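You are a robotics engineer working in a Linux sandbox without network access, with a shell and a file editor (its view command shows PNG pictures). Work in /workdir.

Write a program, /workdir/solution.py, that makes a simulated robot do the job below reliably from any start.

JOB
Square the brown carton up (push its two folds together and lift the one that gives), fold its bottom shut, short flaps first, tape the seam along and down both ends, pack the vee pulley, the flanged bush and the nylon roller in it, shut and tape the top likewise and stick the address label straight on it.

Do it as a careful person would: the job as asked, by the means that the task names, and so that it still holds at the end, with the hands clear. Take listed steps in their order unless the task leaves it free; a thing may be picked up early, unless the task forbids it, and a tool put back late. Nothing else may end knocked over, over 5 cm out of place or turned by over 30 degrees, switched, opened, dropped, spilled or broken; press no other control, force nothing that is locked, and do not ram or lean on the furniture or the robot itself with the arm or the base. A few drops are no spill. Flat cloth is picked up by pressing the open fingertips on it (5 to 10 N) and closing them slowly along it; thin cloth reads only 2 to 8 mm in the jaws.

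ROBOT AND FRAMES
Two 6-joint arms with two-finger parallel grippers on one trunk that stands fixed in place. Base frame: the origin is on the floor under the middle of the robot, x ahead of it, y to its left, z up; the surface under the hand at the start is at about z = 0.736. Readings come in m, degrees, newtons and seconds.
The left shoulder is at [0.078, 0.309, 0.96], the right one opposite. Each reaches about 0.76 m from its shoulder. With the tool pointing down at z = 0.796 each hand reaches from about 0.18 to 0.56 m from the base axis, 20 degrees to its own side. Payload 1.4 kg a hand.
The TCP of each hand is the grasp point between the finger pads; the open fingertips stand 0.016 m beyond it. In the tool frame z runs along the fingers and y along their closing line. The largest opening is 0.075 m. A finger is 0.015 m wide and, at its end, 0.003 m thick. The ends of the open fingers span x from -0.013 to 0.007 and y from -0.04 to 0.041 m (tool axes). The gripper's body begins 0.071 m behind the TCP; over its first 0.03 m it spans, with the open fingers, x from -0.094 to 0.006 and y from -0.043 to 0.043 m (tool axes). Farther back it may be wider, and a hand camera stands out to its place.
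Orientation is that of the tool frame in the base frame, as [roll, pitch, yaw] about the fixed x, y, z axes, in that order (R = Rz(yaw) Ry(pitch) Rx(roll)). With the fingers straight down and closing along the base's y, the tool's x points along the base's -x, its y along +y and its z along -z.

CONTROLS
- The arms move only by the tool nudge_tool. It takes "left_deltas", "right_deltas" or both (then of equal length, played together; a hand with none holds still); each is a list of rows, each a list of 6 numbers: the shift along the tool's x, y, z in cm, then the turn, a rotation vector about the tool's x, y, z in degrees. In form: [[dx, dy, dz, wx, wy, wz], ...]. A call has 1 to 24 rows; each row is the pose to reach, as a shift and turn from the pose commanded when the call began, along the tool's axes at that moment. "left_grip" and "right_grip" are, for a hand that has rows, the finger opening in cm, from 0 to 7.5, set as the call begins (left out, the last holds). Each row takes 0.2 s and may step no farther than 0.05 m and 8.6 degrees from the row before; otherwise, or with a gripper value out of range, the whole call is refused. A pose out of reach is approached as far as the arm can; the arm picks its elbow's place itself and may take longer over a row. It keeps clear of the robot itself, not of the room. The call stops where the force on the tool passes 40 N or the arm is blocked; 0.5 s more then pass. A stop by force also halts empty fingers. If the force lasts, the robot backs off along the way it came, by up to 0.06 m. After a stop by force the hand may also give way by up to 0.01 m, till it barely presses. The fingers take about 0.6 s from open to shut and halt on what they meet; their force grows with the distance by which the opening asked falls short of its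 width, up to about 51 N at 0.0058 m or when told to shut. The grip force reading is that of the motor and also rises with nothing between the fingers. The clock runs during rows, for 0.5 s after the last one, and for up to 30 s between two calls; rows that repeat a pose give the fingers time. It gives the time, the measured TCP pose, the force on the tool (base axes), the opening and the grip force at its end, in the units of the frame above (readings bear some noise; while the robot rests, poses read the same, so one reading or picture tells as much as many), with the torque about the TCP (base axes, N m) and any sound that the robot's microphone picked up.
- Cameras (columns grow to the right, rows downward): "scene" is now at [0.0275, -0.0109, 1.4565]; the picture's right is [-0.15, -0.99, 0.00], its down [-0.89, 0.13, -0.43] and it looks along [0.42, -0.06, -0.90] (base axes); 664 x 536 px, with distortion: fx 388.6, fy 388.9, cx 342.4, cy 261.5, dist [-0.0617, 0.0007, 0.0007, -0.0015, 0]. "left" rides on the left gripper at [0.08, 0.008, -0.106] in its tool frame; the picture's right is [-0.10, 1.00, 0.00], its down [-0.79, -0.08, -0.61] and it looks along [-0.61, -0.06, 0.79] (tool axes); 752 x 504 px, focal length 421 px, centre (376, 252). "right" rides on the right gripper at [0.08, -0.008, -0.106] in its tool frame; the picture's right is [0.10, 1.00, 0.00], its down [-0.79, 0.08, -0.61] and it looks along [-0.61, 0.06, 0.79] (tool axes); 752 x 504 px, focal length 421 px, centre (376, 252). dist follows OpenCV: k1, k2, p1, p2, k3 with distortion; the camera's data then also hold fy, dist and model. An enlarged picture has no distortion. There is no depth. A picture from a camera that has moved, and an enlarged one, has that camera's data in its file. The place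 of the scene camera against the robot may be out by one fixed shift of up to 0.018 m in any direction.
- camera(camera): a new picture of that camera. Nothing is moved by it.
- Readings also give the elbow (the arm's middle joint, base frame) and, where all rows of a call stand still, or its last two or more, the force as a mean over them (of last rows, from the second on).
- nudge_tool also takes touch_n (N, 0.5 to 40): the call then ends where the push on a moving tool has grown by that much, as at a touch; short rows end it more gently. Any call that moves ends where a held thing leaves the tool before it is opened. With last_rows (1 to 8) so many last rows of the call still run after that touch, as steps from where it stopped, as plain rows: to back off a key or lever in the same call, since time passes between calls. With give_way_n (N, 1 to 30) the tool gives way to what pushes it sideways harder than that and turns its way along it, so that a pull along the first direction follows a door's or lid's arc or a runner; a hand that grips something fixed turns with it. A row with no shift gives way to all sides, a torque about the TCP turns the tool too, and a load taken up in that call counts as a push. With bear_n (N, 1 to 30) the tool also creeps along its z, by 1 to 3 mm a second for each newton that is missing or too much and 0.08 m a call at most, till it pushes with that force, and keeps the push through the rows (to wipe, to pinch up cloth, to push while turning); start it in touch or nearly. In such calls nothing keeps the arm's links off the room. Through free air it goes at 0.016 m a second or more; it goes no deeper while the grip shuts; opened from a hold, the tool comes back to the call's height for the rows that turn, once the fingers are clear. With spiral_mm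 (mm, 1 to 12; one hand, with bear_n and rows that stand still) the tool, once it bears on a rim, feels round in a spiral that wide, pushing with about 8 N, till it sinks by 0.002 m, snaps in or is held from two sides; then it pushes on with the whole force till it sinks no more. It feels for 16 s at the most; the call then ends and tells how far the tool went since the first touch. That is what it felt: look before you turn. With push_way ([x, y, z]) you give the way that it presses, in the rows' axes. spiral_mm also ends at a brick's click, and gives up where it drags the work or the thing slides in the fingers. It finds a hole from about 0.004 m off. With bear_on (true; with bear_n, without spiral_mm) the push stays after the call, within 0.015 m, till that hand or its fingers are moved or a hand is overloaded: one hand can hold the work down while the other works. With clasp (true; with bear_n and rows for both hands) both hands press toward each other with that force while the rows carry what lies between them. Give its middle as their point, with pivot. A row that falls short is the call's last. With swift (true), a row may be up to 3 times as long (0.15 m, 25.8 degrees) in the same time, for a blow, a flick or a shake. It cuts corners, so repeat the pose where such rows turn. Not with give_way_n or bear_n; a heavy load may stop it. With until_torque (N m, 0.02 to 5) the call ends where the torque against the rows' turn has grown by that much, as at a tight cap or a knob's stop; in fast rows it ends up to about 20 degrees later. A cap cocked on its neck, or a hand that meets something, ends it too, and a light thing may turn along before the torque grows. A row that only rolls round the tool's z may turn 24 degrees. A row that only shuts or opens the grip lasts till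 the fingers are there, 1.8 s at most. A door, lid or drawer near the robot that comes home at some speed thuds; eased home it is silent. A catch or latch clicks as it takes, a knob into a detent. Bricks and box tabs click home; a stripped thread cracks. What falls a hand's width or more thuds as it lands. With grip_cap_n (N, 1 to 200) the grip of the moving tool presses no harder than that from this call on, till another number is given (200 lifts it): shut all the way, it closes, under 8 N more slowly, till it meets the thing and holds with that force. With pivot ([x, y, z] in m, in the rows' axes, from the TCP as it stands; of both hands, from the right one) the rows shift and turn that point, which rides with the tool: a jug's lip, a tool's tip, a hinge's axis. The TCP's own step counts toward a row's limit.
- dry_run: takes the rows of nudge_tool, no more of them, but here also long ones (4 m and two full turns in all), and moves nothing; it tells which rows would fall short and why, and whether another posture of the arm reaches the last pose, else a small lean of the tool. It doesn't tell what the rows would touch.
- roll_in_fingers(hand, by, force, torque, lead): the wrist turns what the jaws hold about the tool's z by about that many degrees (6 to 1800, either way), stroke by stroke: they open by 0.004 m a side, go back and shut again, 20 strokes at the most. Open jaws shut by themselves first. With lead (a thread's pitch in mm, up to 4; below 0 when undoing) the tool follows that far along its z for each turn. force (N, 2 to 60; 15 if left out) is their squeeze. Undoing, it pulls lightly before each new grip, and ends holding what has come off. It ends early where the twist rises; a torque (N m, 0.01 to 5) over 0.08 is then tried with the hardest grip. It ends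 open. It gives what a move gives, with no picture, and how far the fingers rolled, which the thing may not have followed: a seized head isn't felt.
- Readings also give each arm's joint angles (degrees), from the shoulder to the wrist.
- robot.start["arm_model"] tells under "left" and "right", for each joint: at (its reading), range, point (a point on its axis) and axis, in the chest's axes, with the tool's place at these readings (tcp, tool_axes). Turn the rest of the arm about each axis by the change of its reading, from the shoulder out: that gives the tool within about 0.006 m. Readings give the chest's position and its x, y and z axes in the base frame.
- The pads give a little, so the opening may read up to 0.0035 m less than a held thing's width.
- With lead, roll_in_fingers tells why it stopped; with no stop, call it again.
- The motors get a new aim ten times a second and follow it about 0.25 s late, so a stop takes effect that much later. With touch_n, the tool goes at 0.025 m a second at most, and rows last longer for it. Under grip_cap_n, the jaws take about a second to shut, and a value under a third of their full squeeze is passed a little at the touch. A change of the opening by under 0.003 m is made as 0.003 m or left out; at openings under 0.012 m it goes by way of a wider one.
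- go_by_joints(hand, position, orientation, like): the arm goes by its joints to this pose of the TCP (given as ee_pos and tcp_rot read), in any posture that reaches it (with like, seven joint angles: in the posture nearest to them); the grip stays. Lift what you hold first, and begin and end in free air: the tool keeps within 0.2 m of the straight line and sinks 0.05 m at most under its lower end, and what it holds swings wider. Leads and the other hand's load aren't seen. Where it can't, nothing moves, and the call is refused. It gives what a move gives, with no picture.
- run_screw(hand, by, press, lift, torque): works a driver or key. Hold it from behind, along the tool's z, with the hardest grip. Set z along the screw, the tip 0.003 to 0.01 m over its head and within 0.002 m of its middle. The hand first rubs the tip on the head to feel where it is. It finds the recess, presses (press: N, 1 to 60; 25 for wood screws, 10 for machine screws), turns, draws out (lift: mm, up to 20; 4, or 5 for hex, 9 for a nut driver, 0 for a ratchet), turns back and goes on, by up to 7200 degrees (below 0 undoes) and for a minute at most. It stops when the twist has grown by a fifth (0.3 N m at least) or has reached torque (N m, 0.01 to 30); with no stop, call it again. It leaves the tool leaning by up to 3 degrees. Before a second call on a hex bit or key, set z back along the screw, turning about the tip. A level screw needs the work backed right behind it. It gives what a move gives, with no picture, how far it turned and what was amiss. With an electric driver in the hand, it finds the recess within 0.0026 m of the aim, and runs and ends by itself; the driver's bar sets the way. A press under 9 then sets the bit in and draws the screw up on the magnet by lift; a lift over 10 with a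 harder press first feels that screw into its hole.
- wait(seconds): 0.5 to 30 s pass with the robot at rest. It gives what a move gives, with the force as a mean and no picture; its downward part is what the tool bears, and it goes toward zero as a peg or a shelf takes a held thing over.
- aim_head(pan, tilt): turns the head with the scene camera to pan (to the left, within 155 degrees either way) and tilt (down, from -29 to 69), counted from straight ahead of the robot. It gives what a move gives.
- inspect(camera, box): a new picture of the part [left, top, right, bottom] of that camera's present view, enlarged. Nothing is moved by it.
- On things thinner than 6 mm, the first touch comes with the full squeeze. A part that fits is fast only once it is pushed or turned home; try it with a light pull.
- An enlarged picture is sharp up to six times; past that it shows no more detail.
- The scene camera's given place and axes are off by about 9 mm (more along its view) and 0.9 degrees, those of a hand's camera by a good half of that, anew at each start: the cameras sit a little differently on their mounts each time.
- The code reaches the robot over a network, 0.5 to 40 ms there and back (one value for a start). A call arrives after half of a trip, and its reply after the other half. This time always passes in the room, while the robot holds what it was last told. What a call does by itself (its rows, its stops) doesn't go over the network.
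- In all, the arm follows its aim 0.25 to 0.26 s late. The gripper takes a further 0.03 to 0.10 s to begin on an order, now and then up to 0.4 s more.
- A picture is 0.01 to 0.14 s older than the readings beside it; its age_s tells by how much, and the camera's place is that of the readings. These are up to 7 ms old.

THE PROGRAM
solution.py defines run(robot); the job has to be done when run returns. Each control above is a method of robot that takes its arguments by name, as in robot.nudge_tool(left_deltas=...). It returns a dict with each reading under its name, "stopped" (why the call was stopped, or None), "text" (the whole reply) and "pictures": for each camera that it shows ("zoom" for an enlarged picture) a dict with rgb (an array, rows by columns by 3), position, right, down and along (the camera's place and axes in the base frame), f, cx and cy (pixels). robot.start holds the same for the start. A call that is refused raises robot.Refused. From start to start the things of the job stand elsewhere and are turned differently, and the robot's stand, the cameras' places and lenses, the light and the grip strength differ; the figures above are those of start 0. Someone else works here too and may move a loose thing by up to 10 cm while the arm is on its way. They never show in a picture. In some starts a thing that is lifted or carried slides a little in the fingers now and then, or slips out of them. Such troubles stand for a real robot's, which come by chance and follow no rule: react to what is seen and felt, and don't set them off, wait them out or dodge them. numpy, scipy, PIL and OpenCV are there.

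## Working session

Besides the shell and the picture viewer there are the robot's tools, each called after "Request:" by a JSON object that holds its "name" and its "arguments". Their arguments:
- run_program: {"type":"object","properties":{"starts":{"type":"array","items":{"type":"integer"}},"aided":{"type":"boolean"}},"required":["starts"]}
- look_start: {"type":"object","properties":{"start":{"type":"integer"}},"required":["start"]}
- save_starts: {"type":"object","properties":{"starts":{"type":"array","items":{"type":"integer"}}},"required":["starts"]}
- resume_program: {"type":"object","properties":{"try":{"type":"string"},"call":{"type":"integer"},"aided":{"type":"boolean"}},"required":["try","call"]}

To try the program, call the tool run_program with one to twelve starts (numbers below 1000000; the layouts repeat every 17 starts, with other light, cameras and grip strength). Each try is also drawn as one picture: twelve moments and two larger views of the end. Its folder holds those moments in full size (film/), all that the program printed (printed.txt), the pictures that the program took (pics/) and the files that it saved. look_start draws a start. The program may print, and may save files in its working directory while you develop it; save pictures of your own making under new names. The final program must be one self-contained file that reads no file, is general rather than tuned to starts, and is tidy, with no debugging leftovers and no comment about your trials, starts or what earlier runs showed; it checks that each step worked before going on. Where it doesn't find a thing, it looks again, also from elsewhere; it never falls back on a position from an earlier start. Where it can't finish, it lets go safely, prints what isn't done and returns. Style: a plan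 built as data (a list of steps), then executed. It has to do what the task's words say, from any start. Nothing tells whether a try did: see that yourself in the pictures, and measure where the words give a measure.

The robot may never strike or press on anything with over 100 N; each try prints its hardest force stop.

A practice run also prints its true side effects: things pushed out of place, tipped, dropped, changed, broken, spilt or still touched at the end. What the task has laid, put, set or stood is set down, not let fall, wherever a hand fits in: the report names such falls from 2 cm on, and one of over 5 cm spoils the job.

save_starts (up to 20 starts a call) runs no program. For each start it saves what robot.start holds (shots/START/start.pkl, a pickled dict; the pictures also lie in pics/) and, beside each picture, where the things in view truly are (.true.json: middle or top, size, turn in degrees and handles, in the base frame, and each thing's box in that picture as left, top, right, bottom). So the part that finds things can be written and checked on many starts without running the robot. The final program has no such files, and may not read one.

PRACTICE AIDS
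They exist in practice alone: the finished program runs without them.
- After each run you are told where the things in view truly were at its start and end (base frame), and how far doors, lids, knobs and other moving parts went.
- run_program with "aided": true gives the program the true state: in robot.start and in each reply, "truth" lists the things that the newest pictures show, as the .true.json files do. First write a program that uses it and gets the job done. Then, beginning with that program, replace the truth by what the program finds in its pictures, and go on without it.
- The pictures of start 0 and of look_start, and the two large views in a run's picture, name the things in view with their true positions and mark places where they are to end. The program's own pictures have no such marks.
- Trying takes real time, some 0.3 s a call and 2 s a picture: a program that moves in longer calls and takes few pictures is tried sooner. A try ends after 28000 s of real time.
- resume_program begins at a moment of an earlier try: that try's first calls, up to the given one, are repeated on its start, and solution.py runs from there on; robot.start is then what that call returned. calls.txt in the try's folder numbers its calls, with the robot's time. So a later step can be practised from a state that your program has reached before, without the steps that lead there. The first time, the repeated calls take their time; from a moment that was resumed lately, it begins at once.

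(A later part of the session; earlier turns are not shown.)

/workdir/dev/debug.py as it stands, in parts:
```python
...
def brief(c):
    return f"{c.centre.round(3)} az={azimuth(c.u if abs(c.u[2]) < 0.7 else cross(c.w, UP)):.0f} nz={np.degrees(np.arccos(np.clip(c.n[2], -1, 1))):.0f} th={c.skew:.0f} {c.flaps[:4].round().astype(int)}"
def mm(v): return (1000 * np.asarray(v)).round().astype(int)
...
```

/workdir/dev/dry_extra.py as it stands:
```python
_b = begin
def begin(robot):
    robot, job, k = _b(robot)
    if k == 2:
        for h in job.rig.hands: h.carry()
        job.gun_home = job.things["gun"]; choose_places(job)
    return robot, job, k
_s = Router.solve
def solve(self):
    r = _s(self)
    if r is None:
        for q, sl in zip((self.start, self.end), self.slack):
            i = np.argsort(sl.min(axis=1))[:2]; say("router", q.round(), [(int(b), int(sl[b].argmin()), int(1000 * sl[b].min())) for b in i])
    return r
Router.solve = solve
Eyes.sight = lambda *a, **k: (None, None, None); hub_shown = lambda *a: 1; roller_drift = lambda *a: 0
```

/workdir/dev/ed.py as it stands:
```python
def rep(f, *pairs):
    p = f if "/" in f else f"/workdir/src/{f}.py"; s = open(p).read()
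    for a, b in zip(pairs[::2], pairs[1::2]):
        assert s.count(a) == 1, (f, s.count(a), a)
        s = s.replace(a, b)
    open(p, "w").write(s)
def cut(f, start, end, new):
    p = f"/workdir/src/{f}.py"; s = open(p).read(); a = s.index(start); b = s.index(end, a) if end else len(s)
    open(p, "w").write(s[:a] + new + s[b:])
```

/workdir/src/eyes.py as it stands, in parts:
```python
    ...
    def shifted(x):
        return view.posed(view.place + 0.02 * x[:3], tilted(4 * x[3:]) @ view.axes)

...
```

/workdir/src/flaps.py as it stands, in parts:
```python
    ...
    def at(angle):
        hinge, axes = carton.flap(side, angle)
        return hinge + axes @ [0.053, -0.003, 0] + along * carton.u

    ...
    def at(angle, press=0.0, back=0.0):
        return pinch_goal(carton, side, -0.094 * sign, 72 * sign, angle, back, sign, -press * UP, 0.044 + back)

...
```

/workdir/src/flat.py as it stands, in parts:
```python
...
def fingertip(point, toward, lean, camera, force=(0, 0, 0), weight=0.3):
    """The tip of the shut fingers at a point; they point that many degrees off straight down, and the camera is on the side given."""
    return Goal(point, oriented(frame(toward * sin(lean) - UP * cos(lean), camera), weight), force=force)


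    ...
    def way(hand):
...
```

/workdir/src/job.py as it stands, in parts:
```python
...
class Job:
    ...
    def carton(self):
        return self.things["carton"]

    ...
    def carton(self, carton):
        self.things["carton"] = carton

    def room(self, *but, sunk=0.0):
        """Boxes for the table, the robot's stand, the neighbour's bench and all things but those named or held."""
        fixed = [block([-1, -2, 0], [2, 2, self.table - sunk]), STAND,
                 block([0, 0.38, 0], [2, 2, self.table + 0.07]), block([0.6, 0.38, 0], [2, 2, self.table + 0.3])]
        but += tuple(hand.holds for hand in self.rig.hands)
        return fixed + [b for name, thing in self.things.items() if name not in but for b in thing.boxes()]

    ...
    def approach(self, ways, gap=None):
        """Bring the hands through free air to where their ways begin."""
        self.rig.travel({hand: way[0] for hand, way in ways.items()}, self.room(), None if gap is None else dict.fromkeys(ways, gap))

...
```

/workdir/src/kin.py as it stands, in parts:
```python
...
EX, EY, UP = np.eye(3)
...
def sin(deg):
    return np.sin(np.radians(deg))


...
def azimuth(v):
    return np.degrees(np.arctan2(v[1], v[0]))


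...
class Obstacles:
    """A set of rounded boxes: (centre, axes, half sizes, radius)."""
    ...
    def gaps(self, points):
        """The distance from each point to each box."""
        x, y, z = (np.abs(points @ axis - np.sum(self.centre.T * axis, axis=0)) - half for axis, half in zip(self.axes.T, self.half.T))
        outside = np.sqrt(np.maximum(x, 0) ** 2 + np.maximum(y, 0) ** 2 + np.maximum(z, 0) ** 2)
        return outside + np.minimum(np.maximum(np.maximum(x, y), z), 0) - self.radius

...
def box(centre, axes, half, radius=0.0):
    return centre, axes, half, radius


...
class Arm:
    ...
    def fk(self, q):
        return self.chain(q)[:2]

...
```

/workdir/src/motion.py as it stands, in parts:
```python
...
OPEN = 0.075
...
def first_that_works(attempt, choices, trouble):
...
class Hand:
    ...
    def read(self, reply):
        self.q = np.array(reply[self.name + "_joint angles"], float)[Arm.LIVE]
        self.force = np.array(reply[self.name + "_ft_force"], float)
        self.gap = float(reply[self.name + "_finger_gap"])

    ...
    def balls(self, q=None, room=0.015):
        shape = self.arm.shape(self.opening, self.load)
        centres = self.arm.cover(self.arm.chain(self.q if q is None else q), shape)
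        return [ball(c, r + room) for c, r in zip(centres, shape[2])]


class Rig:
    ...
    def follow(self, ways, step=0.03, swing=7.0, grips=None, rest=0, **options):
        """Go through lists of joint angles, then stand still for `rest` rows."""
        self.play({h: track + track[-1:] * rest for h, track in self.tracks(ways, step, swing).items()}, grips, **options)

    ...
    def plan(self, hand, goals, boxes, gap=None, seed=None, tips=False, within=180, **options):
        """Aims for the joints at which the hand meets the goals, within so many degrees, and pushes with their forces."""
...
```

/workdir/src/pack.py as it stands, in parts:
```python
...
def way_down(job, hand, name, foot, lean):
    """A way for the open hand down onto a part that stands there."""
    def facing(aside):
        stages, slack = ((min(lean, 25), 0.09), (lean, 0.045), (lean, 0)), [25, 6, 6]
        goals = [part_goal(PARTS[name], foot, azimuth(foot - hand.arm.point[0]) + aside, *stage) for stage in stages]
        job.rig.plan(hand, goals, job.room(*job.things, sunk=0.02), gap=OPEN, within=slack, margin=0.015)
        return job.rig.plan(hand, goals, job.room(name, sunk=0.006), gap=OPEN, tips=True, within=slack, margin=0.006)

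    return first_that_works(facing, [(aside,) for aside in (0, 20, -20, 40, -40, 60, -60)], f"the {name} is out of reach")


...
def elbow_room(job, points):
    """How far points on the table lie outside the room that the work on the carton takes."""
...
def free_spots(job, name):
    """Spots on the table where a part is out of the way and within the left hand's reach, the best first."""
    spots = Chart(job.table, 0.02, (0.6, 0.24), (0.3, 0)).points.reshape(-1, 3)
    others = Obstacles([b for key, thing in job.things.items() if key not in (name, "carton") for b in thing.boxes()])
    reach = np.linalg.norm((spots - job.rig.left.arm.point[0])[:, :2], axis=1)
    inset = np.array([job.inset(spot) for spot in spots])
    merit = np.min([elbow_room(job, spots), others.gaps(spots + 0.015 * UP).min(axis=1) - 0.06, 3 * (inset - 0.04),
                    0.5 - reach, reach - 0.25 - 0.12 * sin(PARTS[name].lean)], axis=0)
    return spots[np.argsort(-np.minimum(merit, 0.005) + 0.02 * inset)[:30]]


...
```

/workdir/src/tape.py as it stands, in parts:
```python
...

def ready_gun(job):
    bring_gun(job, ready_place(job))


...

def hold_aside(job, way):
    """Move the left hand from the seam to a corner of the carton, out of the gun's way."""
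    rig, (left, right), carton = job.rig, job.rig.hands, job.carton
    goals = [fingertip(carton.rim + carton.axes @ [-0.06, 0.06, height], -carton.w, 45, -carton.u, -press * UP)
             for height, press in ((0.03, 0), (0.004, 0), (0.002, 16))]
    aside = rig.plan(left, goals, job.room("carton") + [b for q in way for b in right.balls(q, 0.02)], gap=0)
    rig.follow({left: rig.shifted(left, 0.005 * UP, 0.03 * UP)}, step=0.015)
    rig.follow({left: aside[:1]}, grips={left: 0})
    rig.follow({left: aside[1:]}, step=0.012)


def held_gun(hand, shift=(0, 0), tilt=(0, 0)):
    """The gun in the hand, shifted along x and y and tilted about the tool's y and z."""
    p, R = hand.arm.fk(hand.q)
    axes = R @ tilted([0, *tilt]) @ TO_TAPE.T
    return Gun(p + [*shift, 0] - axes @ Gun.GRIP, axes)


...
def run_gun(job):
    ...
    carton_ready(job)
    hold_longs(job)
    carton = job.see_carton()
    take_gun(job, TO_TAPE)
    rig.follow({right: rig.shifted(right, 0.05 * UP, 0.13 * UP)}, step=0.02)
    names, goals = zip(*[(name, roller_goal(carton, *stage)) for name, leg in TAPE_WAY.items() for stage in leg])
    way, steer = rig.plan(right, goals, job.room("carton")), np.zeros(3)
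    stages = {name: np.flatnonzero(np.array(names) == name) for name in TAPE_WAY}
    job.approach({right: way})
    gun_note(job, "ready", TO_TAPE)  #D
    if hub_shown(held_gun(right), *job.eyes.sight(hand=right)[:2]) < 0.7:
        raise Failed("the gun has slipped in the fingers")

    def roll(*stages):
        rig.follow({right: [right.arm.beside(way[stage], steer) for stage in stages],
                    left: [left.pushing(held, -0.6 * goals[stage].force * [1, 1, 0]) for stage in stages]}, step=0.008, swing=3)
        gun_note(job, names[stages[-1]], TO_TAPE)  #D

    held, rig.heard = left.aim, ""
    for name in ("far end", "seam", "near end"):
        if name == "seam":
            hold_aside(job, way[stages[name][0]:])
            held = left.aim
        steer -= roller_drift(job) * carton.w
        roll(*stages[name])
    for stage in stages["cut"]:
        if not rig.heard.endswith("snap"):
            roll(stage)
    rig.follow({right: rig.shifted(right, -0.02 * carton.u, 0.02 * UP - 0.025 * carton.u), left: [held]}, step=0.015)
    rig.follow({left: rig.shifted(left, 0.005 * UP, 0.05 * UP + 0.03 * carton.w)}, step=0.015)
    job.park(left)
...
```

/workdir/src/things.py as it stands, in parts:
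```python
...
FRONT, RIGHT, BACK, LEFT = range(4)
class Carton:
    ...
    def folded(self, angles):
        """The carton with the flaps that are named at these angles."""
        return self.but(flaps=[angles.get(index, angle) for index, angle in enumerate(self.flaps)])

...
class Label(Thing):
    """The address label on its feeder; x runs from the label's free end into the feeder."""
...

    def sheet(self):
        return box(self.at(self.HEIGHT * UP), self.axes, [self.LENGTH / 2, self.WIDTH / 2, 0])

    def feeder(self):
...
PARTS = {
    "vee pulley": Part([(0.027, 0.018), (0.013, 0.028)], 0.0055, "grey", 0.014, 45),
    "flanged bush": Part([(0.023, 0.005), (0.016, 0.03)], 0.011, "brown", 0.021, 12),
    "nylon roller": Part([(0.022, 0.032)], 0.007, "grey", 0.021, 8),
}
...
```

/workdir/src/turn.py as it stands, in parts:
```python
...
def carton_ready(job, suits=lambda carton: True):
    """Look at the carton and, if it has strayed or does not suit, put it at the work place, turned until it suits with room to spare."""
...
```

```bash
cd /workdir && grep -n "def fingertip" -A8 src/*.py && python3 - <<'E'
exec(open("dev/ed.py").read())
rep("pack", '''    """A way for the open hand down onto a part that stands there."""
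''', '''    """A way for the open hand down onto a part that stands there. The fingers, as they shut, keep well clear of the label."""
''',
'''        job.rig.plan(hand, goals, job.room(*job.things, sunk=0.02), gap=OPEN, within=slack, margin=0.015)
''', '''        bare = job.room(*job.things, sunk=0.02) + [job.things["label"].sheet(0.01)]
        job.rig.plan(hand, goals, bare, gap=PARTS[name].width, within=slack, margin=0.015)
''',
'''    merit = np.min([elbow_room(job, spots), others.gaps(spots + 0.015 * UP).min(axis=1) - 0.06, 3 * (inset - 0.04),
                    0.5 - reach, reach - 0.25 - 0.12 * sin(PARTS[name].lean)], axis=0)
''', '''    clear = [others.gaps(spots + height * UP).min(axis=1) - 0.06 for height in (0.015, Label.HEIGHT)]
    merit = np.min([elbow_room(job, spots), *clear, 3 * (inset - 0.04), 0.5 - reach, reach - 0.25 - 0.12 * sin(PARTS[name].lean)], axis=0)
''')
rep("things", '''    def sheet(self):
        return box(self.at(self.HEIGHT * UP), self.axes, [self.LENGTH / 2, self.WIDTH / 2, 0])
''', '''    def sheet(self, room=0.0):
        return box(self.at(self.HEIGHT * UP), self.axes, [self.LENGTH / 2, self.WIDTH / 2, 0], room)
''')
cut("tape", "def hold_aside", "def held_gun", '''def corner_way(job, gun_way):
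    """The left hand's way onto a corner of the carton that is clear of the gun's way."""
    rig, (left, right), carton = job.rig, job.rig.hands, job.carton

    def onto(along, lean, room):
        goals = [fingertip(carton.rim + carton.axes @ [along, 0.06, height], -carton.w, lean, -carton.u, -press * UP)
                 for height, press in ((0.03, 0), (0.004, 0), (0.002, 16))]
        return rig.plan(left, goals, job.room("carton") + [b for q in gun_way for b in right.balls(q, room)], gap=0)

    return first_that_works(onto, [(-0.06, 45, 0.02), (-0.04, 55, 0.02), (-0.06, 45, 0.014)], "the left hand has no room beside the gun")


def move_over(rig, hand, way):
    """Lift the hand off the seam and press down at the end of the way."""
    rig.follow({hand: rig.shifted(hand, 0.005 * UP, 0.03 * UP)}, step=0.015)
    rig.follow({hand: way[:1]}, grips={hand: 0})
    rig.follow({hand: way[1:]}, step=0.012)


''')
rep("tape", '''    job.approach({right: way})
    gun_note''', '''    corner = corner_way(job, way[stages["seam"][0]:])
    job.approach({right: way})
    gun_note''',
'''            hold_aside(job, way[stages[name][0]:])
''', '''            move_over(rig, left, corner)
''',
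'''    ready_gun(job)
    carton_ready(job)
''', '''    job.carton = job.carton.folded({side: min(job.carton.flaps[side], 55) for side in (FRONT, BACK)})
    ready_gun(job)
    carton_ready(job)
''')
E
ls runs | awk -F_start '{a[$2]=a[$2]" "$1} END{for(k in a) print k":"a[k]}' | sort -n | cut -c1-200; ls runs/*/states.pkl | tail -30 | tr '\n' ' '
```

```text
src/eyes.py:94:    def fingertips(self, hand, views):
src/eyes.py-95-        """Where the hand's camera shows the two open fingertips: as the tops of what is dark in most pictures."""
src/eyes.py-96-        dark = np.median([tones(view.rgb)[..., 0] for view in views], axis=0) < self.wood[hand][0] - 0.55
src/eyes.py-97-        dark, found = np.argwhere(grown(grown(dark, -1), 1))[:, ::-1], []
src/eyes.py-98-        for expected in views[0].posed(*self.mounts[hand]).pixel(self.FINGERTIPS):
src/eyes.py-99-            near = dark[np.linalg.norm(dark - expected, axis=1) < 55]
src/eyes.py-100-            if not len(near):
src/eyes.py-101-                raise Failed(f"the {hand.name} camera does not show its fingers")
src/eyes.py-102-            top = near[:, 1].min()
--
src/flat.py:4:def fingertip(point, toward, lean, camera, force=(0, 0, 0), weight=0.3):
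src/flat.py-5-    """The tip of the shut fingers at a point; they point that many degrees off straight down, and the camera is on the side given."""
src/flat.py-6-    return Goal(point, oriented(frame(toward * sin(lean) - UP * cos(lean), camera), weight), force=force)
src/flat.py-7-
src/flat.py-8-
src/flat.py-9-def dragged(carton, goal, share):
src/flat.py-10-    centre, axes = blend((carton.centre, carton.axes), (goal.centre, goal.axes), share)
src/flat.py-11-    return carton.but(centre=centre, axes=axes)
src/flat.py-12-
0: 002 003 004 005 006 007 008 009 054 064 065 066 067 080 081
1: 054 055 056 057 058 059 060 061 062 063
2: 054 064
3: 054 064
4: 064
5: 064
6: 010 011 012 013 014 015 016 017 018 019 020 021 022 023 024 025 026 027 028 029 030 031 032 033 034 035 036 037 038 039 040 041 042 043 044 045 046 047 048 049 050 051 052 053 064
7: 068 079 082
8: 068 079 082
9: 050 068
10: 068 069 070 071 072 073 074 075 076 077
11: 068 079 080 081 082 083
12: 050 068 079
13: 078 082
14: 078 083
15: 078 083
16: 078 083
runs/068_start9/states.pkl runs/069_start10/states.pkl runs/070_start10/states.pkl runs/071_start10/states.pkl runs/072_start10/states.pkl runs/073_start10/states.pkl runs/074_start10/states.pkl runs/075_start10/states.pkl runs/076_start10/states.pkl runs/077_start10/states.pkl runs/078_start13/states.pkl runs/078_start14/states.pkl runs/078_start15/states.pkl runs/078_start16/states.pkl runs/079_start11/states.pkl runs/079_start12/states.pkl runs/079_start7/states.pkl runs/079_start8/states.pkl runs/080_start0/states.pkl runs/080_start11/states.pkl runs/081_start0/states.pkl runs/081_start11/states.pkl runs/082_start11/states.pkl runs/082_start13/states.pkl runs/082_start7/states.pkl runs/082_start8/states.pkl runs/083_start11/states.pkl runs/083_start14/states.pkl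 runs/083_start15/states.pkl runs/083_start16/states.pkl 
```

```bash
cd /workdir && timeout 550 python3 dev/dry.py 83_14:2 82_8:2 83_11:2 83_15:2 83_16:2 82_7:2 82_13:2 2>&1 | cut -c1-2500
```

```text
83_14:2 sim 922 cpu 11 places [ 0.43  -0.22   0.745] [ 0.438 -0.078  0.862] az=-40 nz=0 th=90 [0 0 0 0] | #2 | aside vee pulley left 30 [0.4   0.3   0.739] | aside flanged bush left 30 [0.32  0.18  0.739] | aside nylon roller left 30 [0.5   0.3   0.739] | #3 | #4 | #5 | #6 | #7 | #8 | #9 | plan right in hold_shorts: miss 0 depth -89 off 22 | #10 | #11 | ARMS CLOSE 26 ['follow', 'roll', 'run_gun'] | #12 | #13 | plan left in clasp_ways: miss 0 depth -22 off 25 | #14 | #15 | #16 | #17 | #18 | #19 | #20 | plan left in crease_long: miss 1 depth -16 off 21 | #21 | ARMS CLOSE 28 ['follow', 'roll', 'run_gun'] | ARMS CLOSE 22 ['follow', 'run_gun', 'tape_seam'] | #22 | #23 | label shift [0 0 0] | aside 30 | ARMS CLOSE 29 ['follow', 'stick_label', 'attempt'] | ARMS CLOSE 24 ['follow', 'stick_label', 'attempt'] | #24
82_8:2 sim 955 cpu 12 places [ 0.43  -0.2    0.755] [ 0.425 -0.091  0.872] az=-42 nz=0 th=90 [0 0 0 0] | #2 | aside nylon roller left 30 [0.34  0.3   0.749] | aside vee pulley left 30 [0.44  0.3   0.749] | #3 | plan left in fold_ways: miss 0 depth -6 off 23 | plan right in fold_ways: miss 1 depth -6 off 29 | plan left in fold_ways: miss 0 depth -6 off 25 | plan right in fold_ways: miss 1 depth -6 off 26 | plan left in fold_ways: miss 0 depth -6 off 25 | plan right in fold_ways: miss 1 depth -6 off 24 | plan left in fold_ways: miss 0 depth -6 off 25 | plan right in fold_ways: miss 1 depth -6 off 22 | plan left in fold_ways: miss 0 depth -6 off 25 | plan left in fold_ways: miss 1 depth -6 off 24 | plan left in fold_ways: miss 1 depth -6 off 24 | plan left in fold_ways: miss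 0 depth -7 off 24 | #4 | plan left in fold_ways: miss 1 depth -6 off 28 | #5 | #6 | #7 | #8 | #9 | plan right in hold_shorts: miss 0 depth -100 off 24 | #10 | #11 | plan left in onto: miss 2 depth 4 off 54 | plan left in onto: miss 5 depth 10 off 56 | plan left in onto: miss 1 depth -3 off 51 | ARMS CLOSE 26 ['follow', 'roll', 'run_gun'] | ARMS CLOSE 9 ['follow', 'roll', 'run_gun'] | ARMS CLOSE 8 ['follow', 'roll', 'run_gun'] | #12 | #13 | plan left in clasp_ways: miss 0 depth -38 off 26 | #14 | #15 | #16 | #17 | #18 | #19 | #20 | #21 | plan left in onto: miss 0 depth -7 off 44 | ARMS CLOSE 10 ['follow', 'roll', 'run_gun'] | ARMS CLOSE 11 ['follow', 'roll', 'run_gun'] | #22 | #23 | label shift [ 0.   -0.03  0.  ] | aside 0 | #24
83_11:2 sim 887 cpu 9 places [ 0.41  -0.17   0.745] [ 0.451 -0.065  0.862] az=-38 nz=0 th=90 [0 0 0 0] | #2 | aside nylon roller left 30 [0.36  0.3   0.739] | aside vee pulley left 30 [0.46  0.3   0.739] | #3 | #4 | #5 | #6 | #7 | #8 | #9 | plan right in hold_shorts: miss 0 depth -81 off 22 | #10 | #11 | ARMS CLOSE 26 ['follow', 'roll', 'run_gun'] | #12 | #13 | plan left in clasp_ways: miss 0 depth -16 off 25 | #14 | #15 | #16 | #17 | #18 | #19 | #20 | #21 | ARMS CLOSE 24 ['follow', 'roll', 'run_gun'] | ARMS CLOSE 27 ['follow', 'run_gun', 'tape_seam'] | #22 | #23 | label shift [0 0 0] | aside 0 | #24
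83_15:2 sim 975 cpu 12 places [ 0.41 -0.23  0.76] [ 0.396 -0.116  0.877] az=-46 nz=0 th=90 [0 0 0 0] | #2 | aside flanged bush left 30 [0.42  0.3   0.754] | aside vee pulley left 30 [0.52  0.3   0.754] | #3 | plan left in fold_ways: miss 1 depth -3 off 12 | #4 | plan left in fold_ways: miss 2 depth -2 off 15 | #5 | #6 | #7 | #8 | #9 | plan left in clasp_ways: miss 0 depth -54 off 21 | #10 | plan left in clasp_ways: miss 0 depth -54 off 21 | #11 | ARMS CLOSE 24 ['follow', 'roll', 'run_gun'] | #12 | #13 | plan left in clasp_ways: miss 0 depth -34 off 26 | #14 | #15 | #16 | #17 | #18 | #19 | #20 | plan left in crease_long: miss 1 depth -15 off 20 | #21 | ARMS CLOSE 29 ['follow', 'roll', 'run_gun'] | #22 | #23 | label shift [0 0 0] | aside -15 | #24
83_16:2 sim 894 cpu 10 places [ 0.43  -0.22   0.758] [ 0.438 -0.078  0.875] az=-40 nz=0 th=90 [0 0 0 0] | #2 | aside vee pulley left 30 [0.46  0.26  0.752] | #3 | plan left in way: miss 0 depth -19 off 26 | #4 | #5 | #6 | #7 | #8 | #9 | plan right in hold_shorts: miss 0 depth -94 off 25 | #10 | #11 | ARMS CLOSE 24 ['follow', 'roll', 'run_gun'] | #12 | #13 | plan left in clasp_ways: miss 0 depth -38 off 26 | #14 | #15 | #16 | #17 | #18 | #19 | #20 | #21 | #22 | #23 | label shift [0 0 0] | aside -30 | #24
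82_7:2 sim 903 cpu 9 places [ 0.42  -0.19   0.737] [ 0.438 -0.078  0.853] az=-40 nz=0 th=90 [0 0 0 0] | #2 | aside vee pulley left 30 [0.4  0.3  0.73] | aside nylon roller left 30 [0.34 0.22 0.73] | #3 | #4 | #5 | #6 | #7 | #8 | #9 | plan right in hold_shorts: miss 0 depth -94 off 24 | #10 | #11 | ARMS CLOSE 28 ['follow', 'roll', 'run_gun'] | #12 | #13 | plan left in clasp_ways: miss 0 depth -37 off 25 | #14 | #15 | #16 | #17 | #18 | #19 | #20 | plan left in crease_long: miss 1 depth -16 off 22 | #21 | ARMS CLOSE 29 ['follow', 'run_gun', 'tape_seam'] | #22 | #23 | label shift [0 0 0] | aside -15 | #24
82_13:2 sim 925 cpu 10 places [ 0.42  -0.21   0.748] [ 0.438 -0.078  0.865] az=-40 nz=0 th=90 [0 0 0 0] | #2 | aside flanged bush left 30 [0.36  0.3   0.742] | aside vee pulley left 30 [0.44  0.3   0.742] | aside nylon roller left 30 [0.32  0.18  0.742] | #3 | #4 | #5 | #6 | #7 | #8 | #9 | plan right in hold_shorts: miss 0 depth -92 off 23 | #10 | #11 | ARMS CLOSE 26 ['follow', 'roll', 'run_gun'] | #12 | #13 | plan left in clasp_ways: miss 0 depth -23 off 25 | #14 | #15 | #16 | #17 | #18 | #19 | #20 | #21 | ARMS CLOSE 29 ['follow', 'roll', 'run_gun'] | ARMS CLOSE 26 ['follow', 'run_gun', 'tape_seam'] | #22 | #23 | label shift [0 0 0] | aside 0 | #24
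```

```bash
cd /workdir && cat dev/t_near.py; cat > dev/dry_extra.py <<'E'
_cw = corner_way
def corner_way(job, gun_way):
    Q = _cw(job, gun_way)
    rig, (left, right), c = job.rig, job.rig.hands, job.carton
    print("carton", brief(c), "label", job.things["label"].foot.round(3), round(azimuth(job.things["label"].axes[:,0])), "in carton axes", ((job.things["label"].foot - c.rim) @ c.axes).round(3))
    for q in Q:
        p, R = left.arm.fk(q)
        print(q.round(), ((p - c.rim) @ c.axes).round(3), "z", (R[:,2] @ c.axes).round(2), "x", (R[:,0] @ c.axes).round(2))
    o = left.opening; left.opening = 0
    for q in gun_way:
        out = []
        for ql in Q[1:]:
            centres, radii = (np.array(part) for part in list(zip(*right.balls(q, 0)))[::3])
            G = Obstacles(left.balls(ql, 0)).gaps(centres) - radii[:, None]
            i, j = np.unravel_index(G.argmin(), G.shape)
            out.append((mm(G.min()), int(i), int(j)))
        print(out)
    left.opening = o
    return Q
E
python3 dev/dry.py 82_8:11 2>&1 | cut -c1-300; python3 dev/t_near.py 82_8
```

```text
"""t_near.py RUN_START ... : least room between the arms per step (true/stated), and the parts"""
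exec(open('/workdir/dev/lay.py').read())
DRY=True
def near(rig):
    out=[]
    for h in rig.hands:
        sh=h.arm.shape(h.opening); out.append((h.arm.cover(h.arm.chain(h.q),sh),sh))
    (a,sa),(b,sb)=out; D=np.linalg.norm(a[:,None]-b,axis=2)-sa[2][:,None]-sb[2]; i,j=np.unravel_index(D.argmin(),D.shape)
    loc=lambda h,c,l:(l,*mm((c-h.arm.fk(h.q)[0])@h.arm.fk(h.q)[1]))
    return D.min(),loc(rig.left,a[i],sa[0][i]),loc(rig.right,b[j],sb[0][j]),unit(b[j]-a[i])
for r in [a for a in sys.argv[1:] if a!='v']:
    S=pickle.load(open(rundir(r)+'/states.pkl','rb')); job=state(r,max(S)); rig=job.rig; true={h:h.arm for h in rig.hands}; out={}
    for n,name,kw,x in logof(r):
        if name!='nudge_tool': continue
        k=max(i for i in S if S[i][0]<n); d=[]
        for stated in (0,1):
            for h in rig.hands: h.read(x); h.opening=h.gap; h.arm=h.stated if stated else true[h]
            d.append(near(rig))
        if 'v' in sys.argv and d[1][0]<0.028: print(r,k,n,mm(d[0][0]),mm(d[1][0]),np.array(d[1][1]),np.array(d[1][2]),(d[1][3]@job.upright.axes).round(1),mm([h.gap for h in rig.hands]))
        if k not in out or d[1][0]<out[k][2]: out[k]=(n,d[0][0],d[1][0])
    print(r,' '.join(f"#{k}@{n}:{mm(a)}/{mm(b)}" for k,(n,a,b) in out.items() if min(a,b)<0.04))
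carton [ 0.425 -0.097  0.872] az=-47 nz=0 th=86 [90 90 90 90] label [0.516 0.106 0.749] 1 in carton axes [-0.086  0.206 -0.171]
[26. 31. 83. 35. 47.  6.] [-0.067  0.068  0.039] z [ 0.61 -0.53 -0.59] x [-0.79 -0.4  -0.45]
[26. 30. 90. 26. 49.  6.] [-0.067  0.068  0.013] z [ 0.63 -0.5  -0.6 ] x [-0.78 -0.4  -0.48]
[26. 36. 94. 32. 59.  4.] [-0.111  0.075 -0.067] z [ 0.45 -0.43 -0.78] x [-0.87 -0.41 -0.27]
[(np.int64(58), 40, 1), (np.int64(94), 40, 13)]
[(np.int64(42), 41, 1), (np.int64(71), 40, 11)]
[(np.int64(40), 31, 16), (np.int64(42), 40, 11)]
[(np.int64(30), 39, 41), (np.int64(18), 39, 38)]
[(np.int64(27), 39, 41), (np.int64(15), 39, 41)]
[(np.int64(29), 39, 41), (np.int64(17), 39, 41)]
[(np.int64(33), 39, 41), (np.int64(20), 39, 41)]
[(np.int64(53), 40, 1), (np.int64(48), 39, 41)]
[(np.int64(53), 41, 1), (np.int64(61), 36, 16)]
[(np.int64(44), 41, 1), (np.int64(62), 36, 16)]
[(np.int64(41), 41, 1), (np.int64(63), 39, 36)]
[(np.int64(38), 41, 1), (np.int64(65), 39, 36)]
[(np.int64(34), 41, 1), (np.int64(63), 40, 3)]
[(np.int64(27), 41, 1), (np.int64(58), 40, 3)]
carton [ 0.425 -0.091  0.799] az=-51 nz=0 th=94 [90 90 90 90] label [0.516 0.106 0.749] 1 in carton axes [-0.096  0.195 -0.098]
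[27. 35. 90. 25. 52. -1.] [-0.067  0.067  0.04 ] z [ 0.62 -0.43 -0.65] x [-0.78 -0.36 -0.51]
[27. 35. 98. 13. 53.  1.] [-0.068  0.066  0.014] z [ 0.66 -0.39 -0.64] x [-0.75 -0.37 -0.55]
[ 27.  40. 102.  20.  62.  -2.] [-0.126  0.063 -0.062] z [ 0.46 -0.35 -0.82] x [-0.86 -0.39 -0.32]
[(np.int64(61), 40, 1), (np.int64(94), 40, 13)]
[(np.int64(42), 41, 1), (np.int64(61), 41, 19)]
[(np.int64(28), 31, 16), (np.int64(28), 40, 11)]
[(np.int64(27), 39, 41), (np.int64(8), 40, 16)]
[(np.int64(36), 39, 40), (np.int64(11), 40, 16)]
[(np.int64(38), 39, 40), (np.int64(12), 40, 16)]
[(np.int64(34), 41, 11), (np.int64(14), 40, 11)]
[(np.int64(43), 36, 16), (np.int64(63), 41, 19)]
[(np.int64(42), 33, 16), (np.int64(42), 35, 16)]
[(np.int64(38), 34, 16), (np.int64(45), 36, 16)]
[(np.int64(35), 35, 16), (np.int64(48), 36, 19)]
[(np.int64(33), 35, 16), (np.int64(49), 36, 19)]
[(np.int64(31), 35, 16), (np.int64(51), 36, 19)]
[(np.int64(30), 41, 1), (np.int64(54), 36, 22)]
82_8:11 sim 602 cpu 8 #11 | plan left in onto: miss 0 depth -7 off 39 | ARMS CLOSE 19 ['follow', 'roll', 'run_gun'] | ARMS CLOSE 23 ['follow', 'roll', 'run_gun'] | ARMS CLOSE 15 ['follow', 'roll', 'run_gun'] | #12 | #13 | plan left in clasp_ways: miss 0 depth -38 off 26 | #14 | #15 | #16 | #17 | #18
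82_8 #8@228:21/21 #9@258:21/14 #11@297:28/22 #14@390:32/21 #18@491:26/20 #19@521:20/15 #21@560:31/23 #23@647:42/36
```

```bash
cd /workdir && rm dev/dry_extra.py && python3 dev/build.py && df -h /workdir | tail -1 && du -sh runs
```

```text
/dev/vda        252G  5.7G   76G   8% /
4.2G	runs
```

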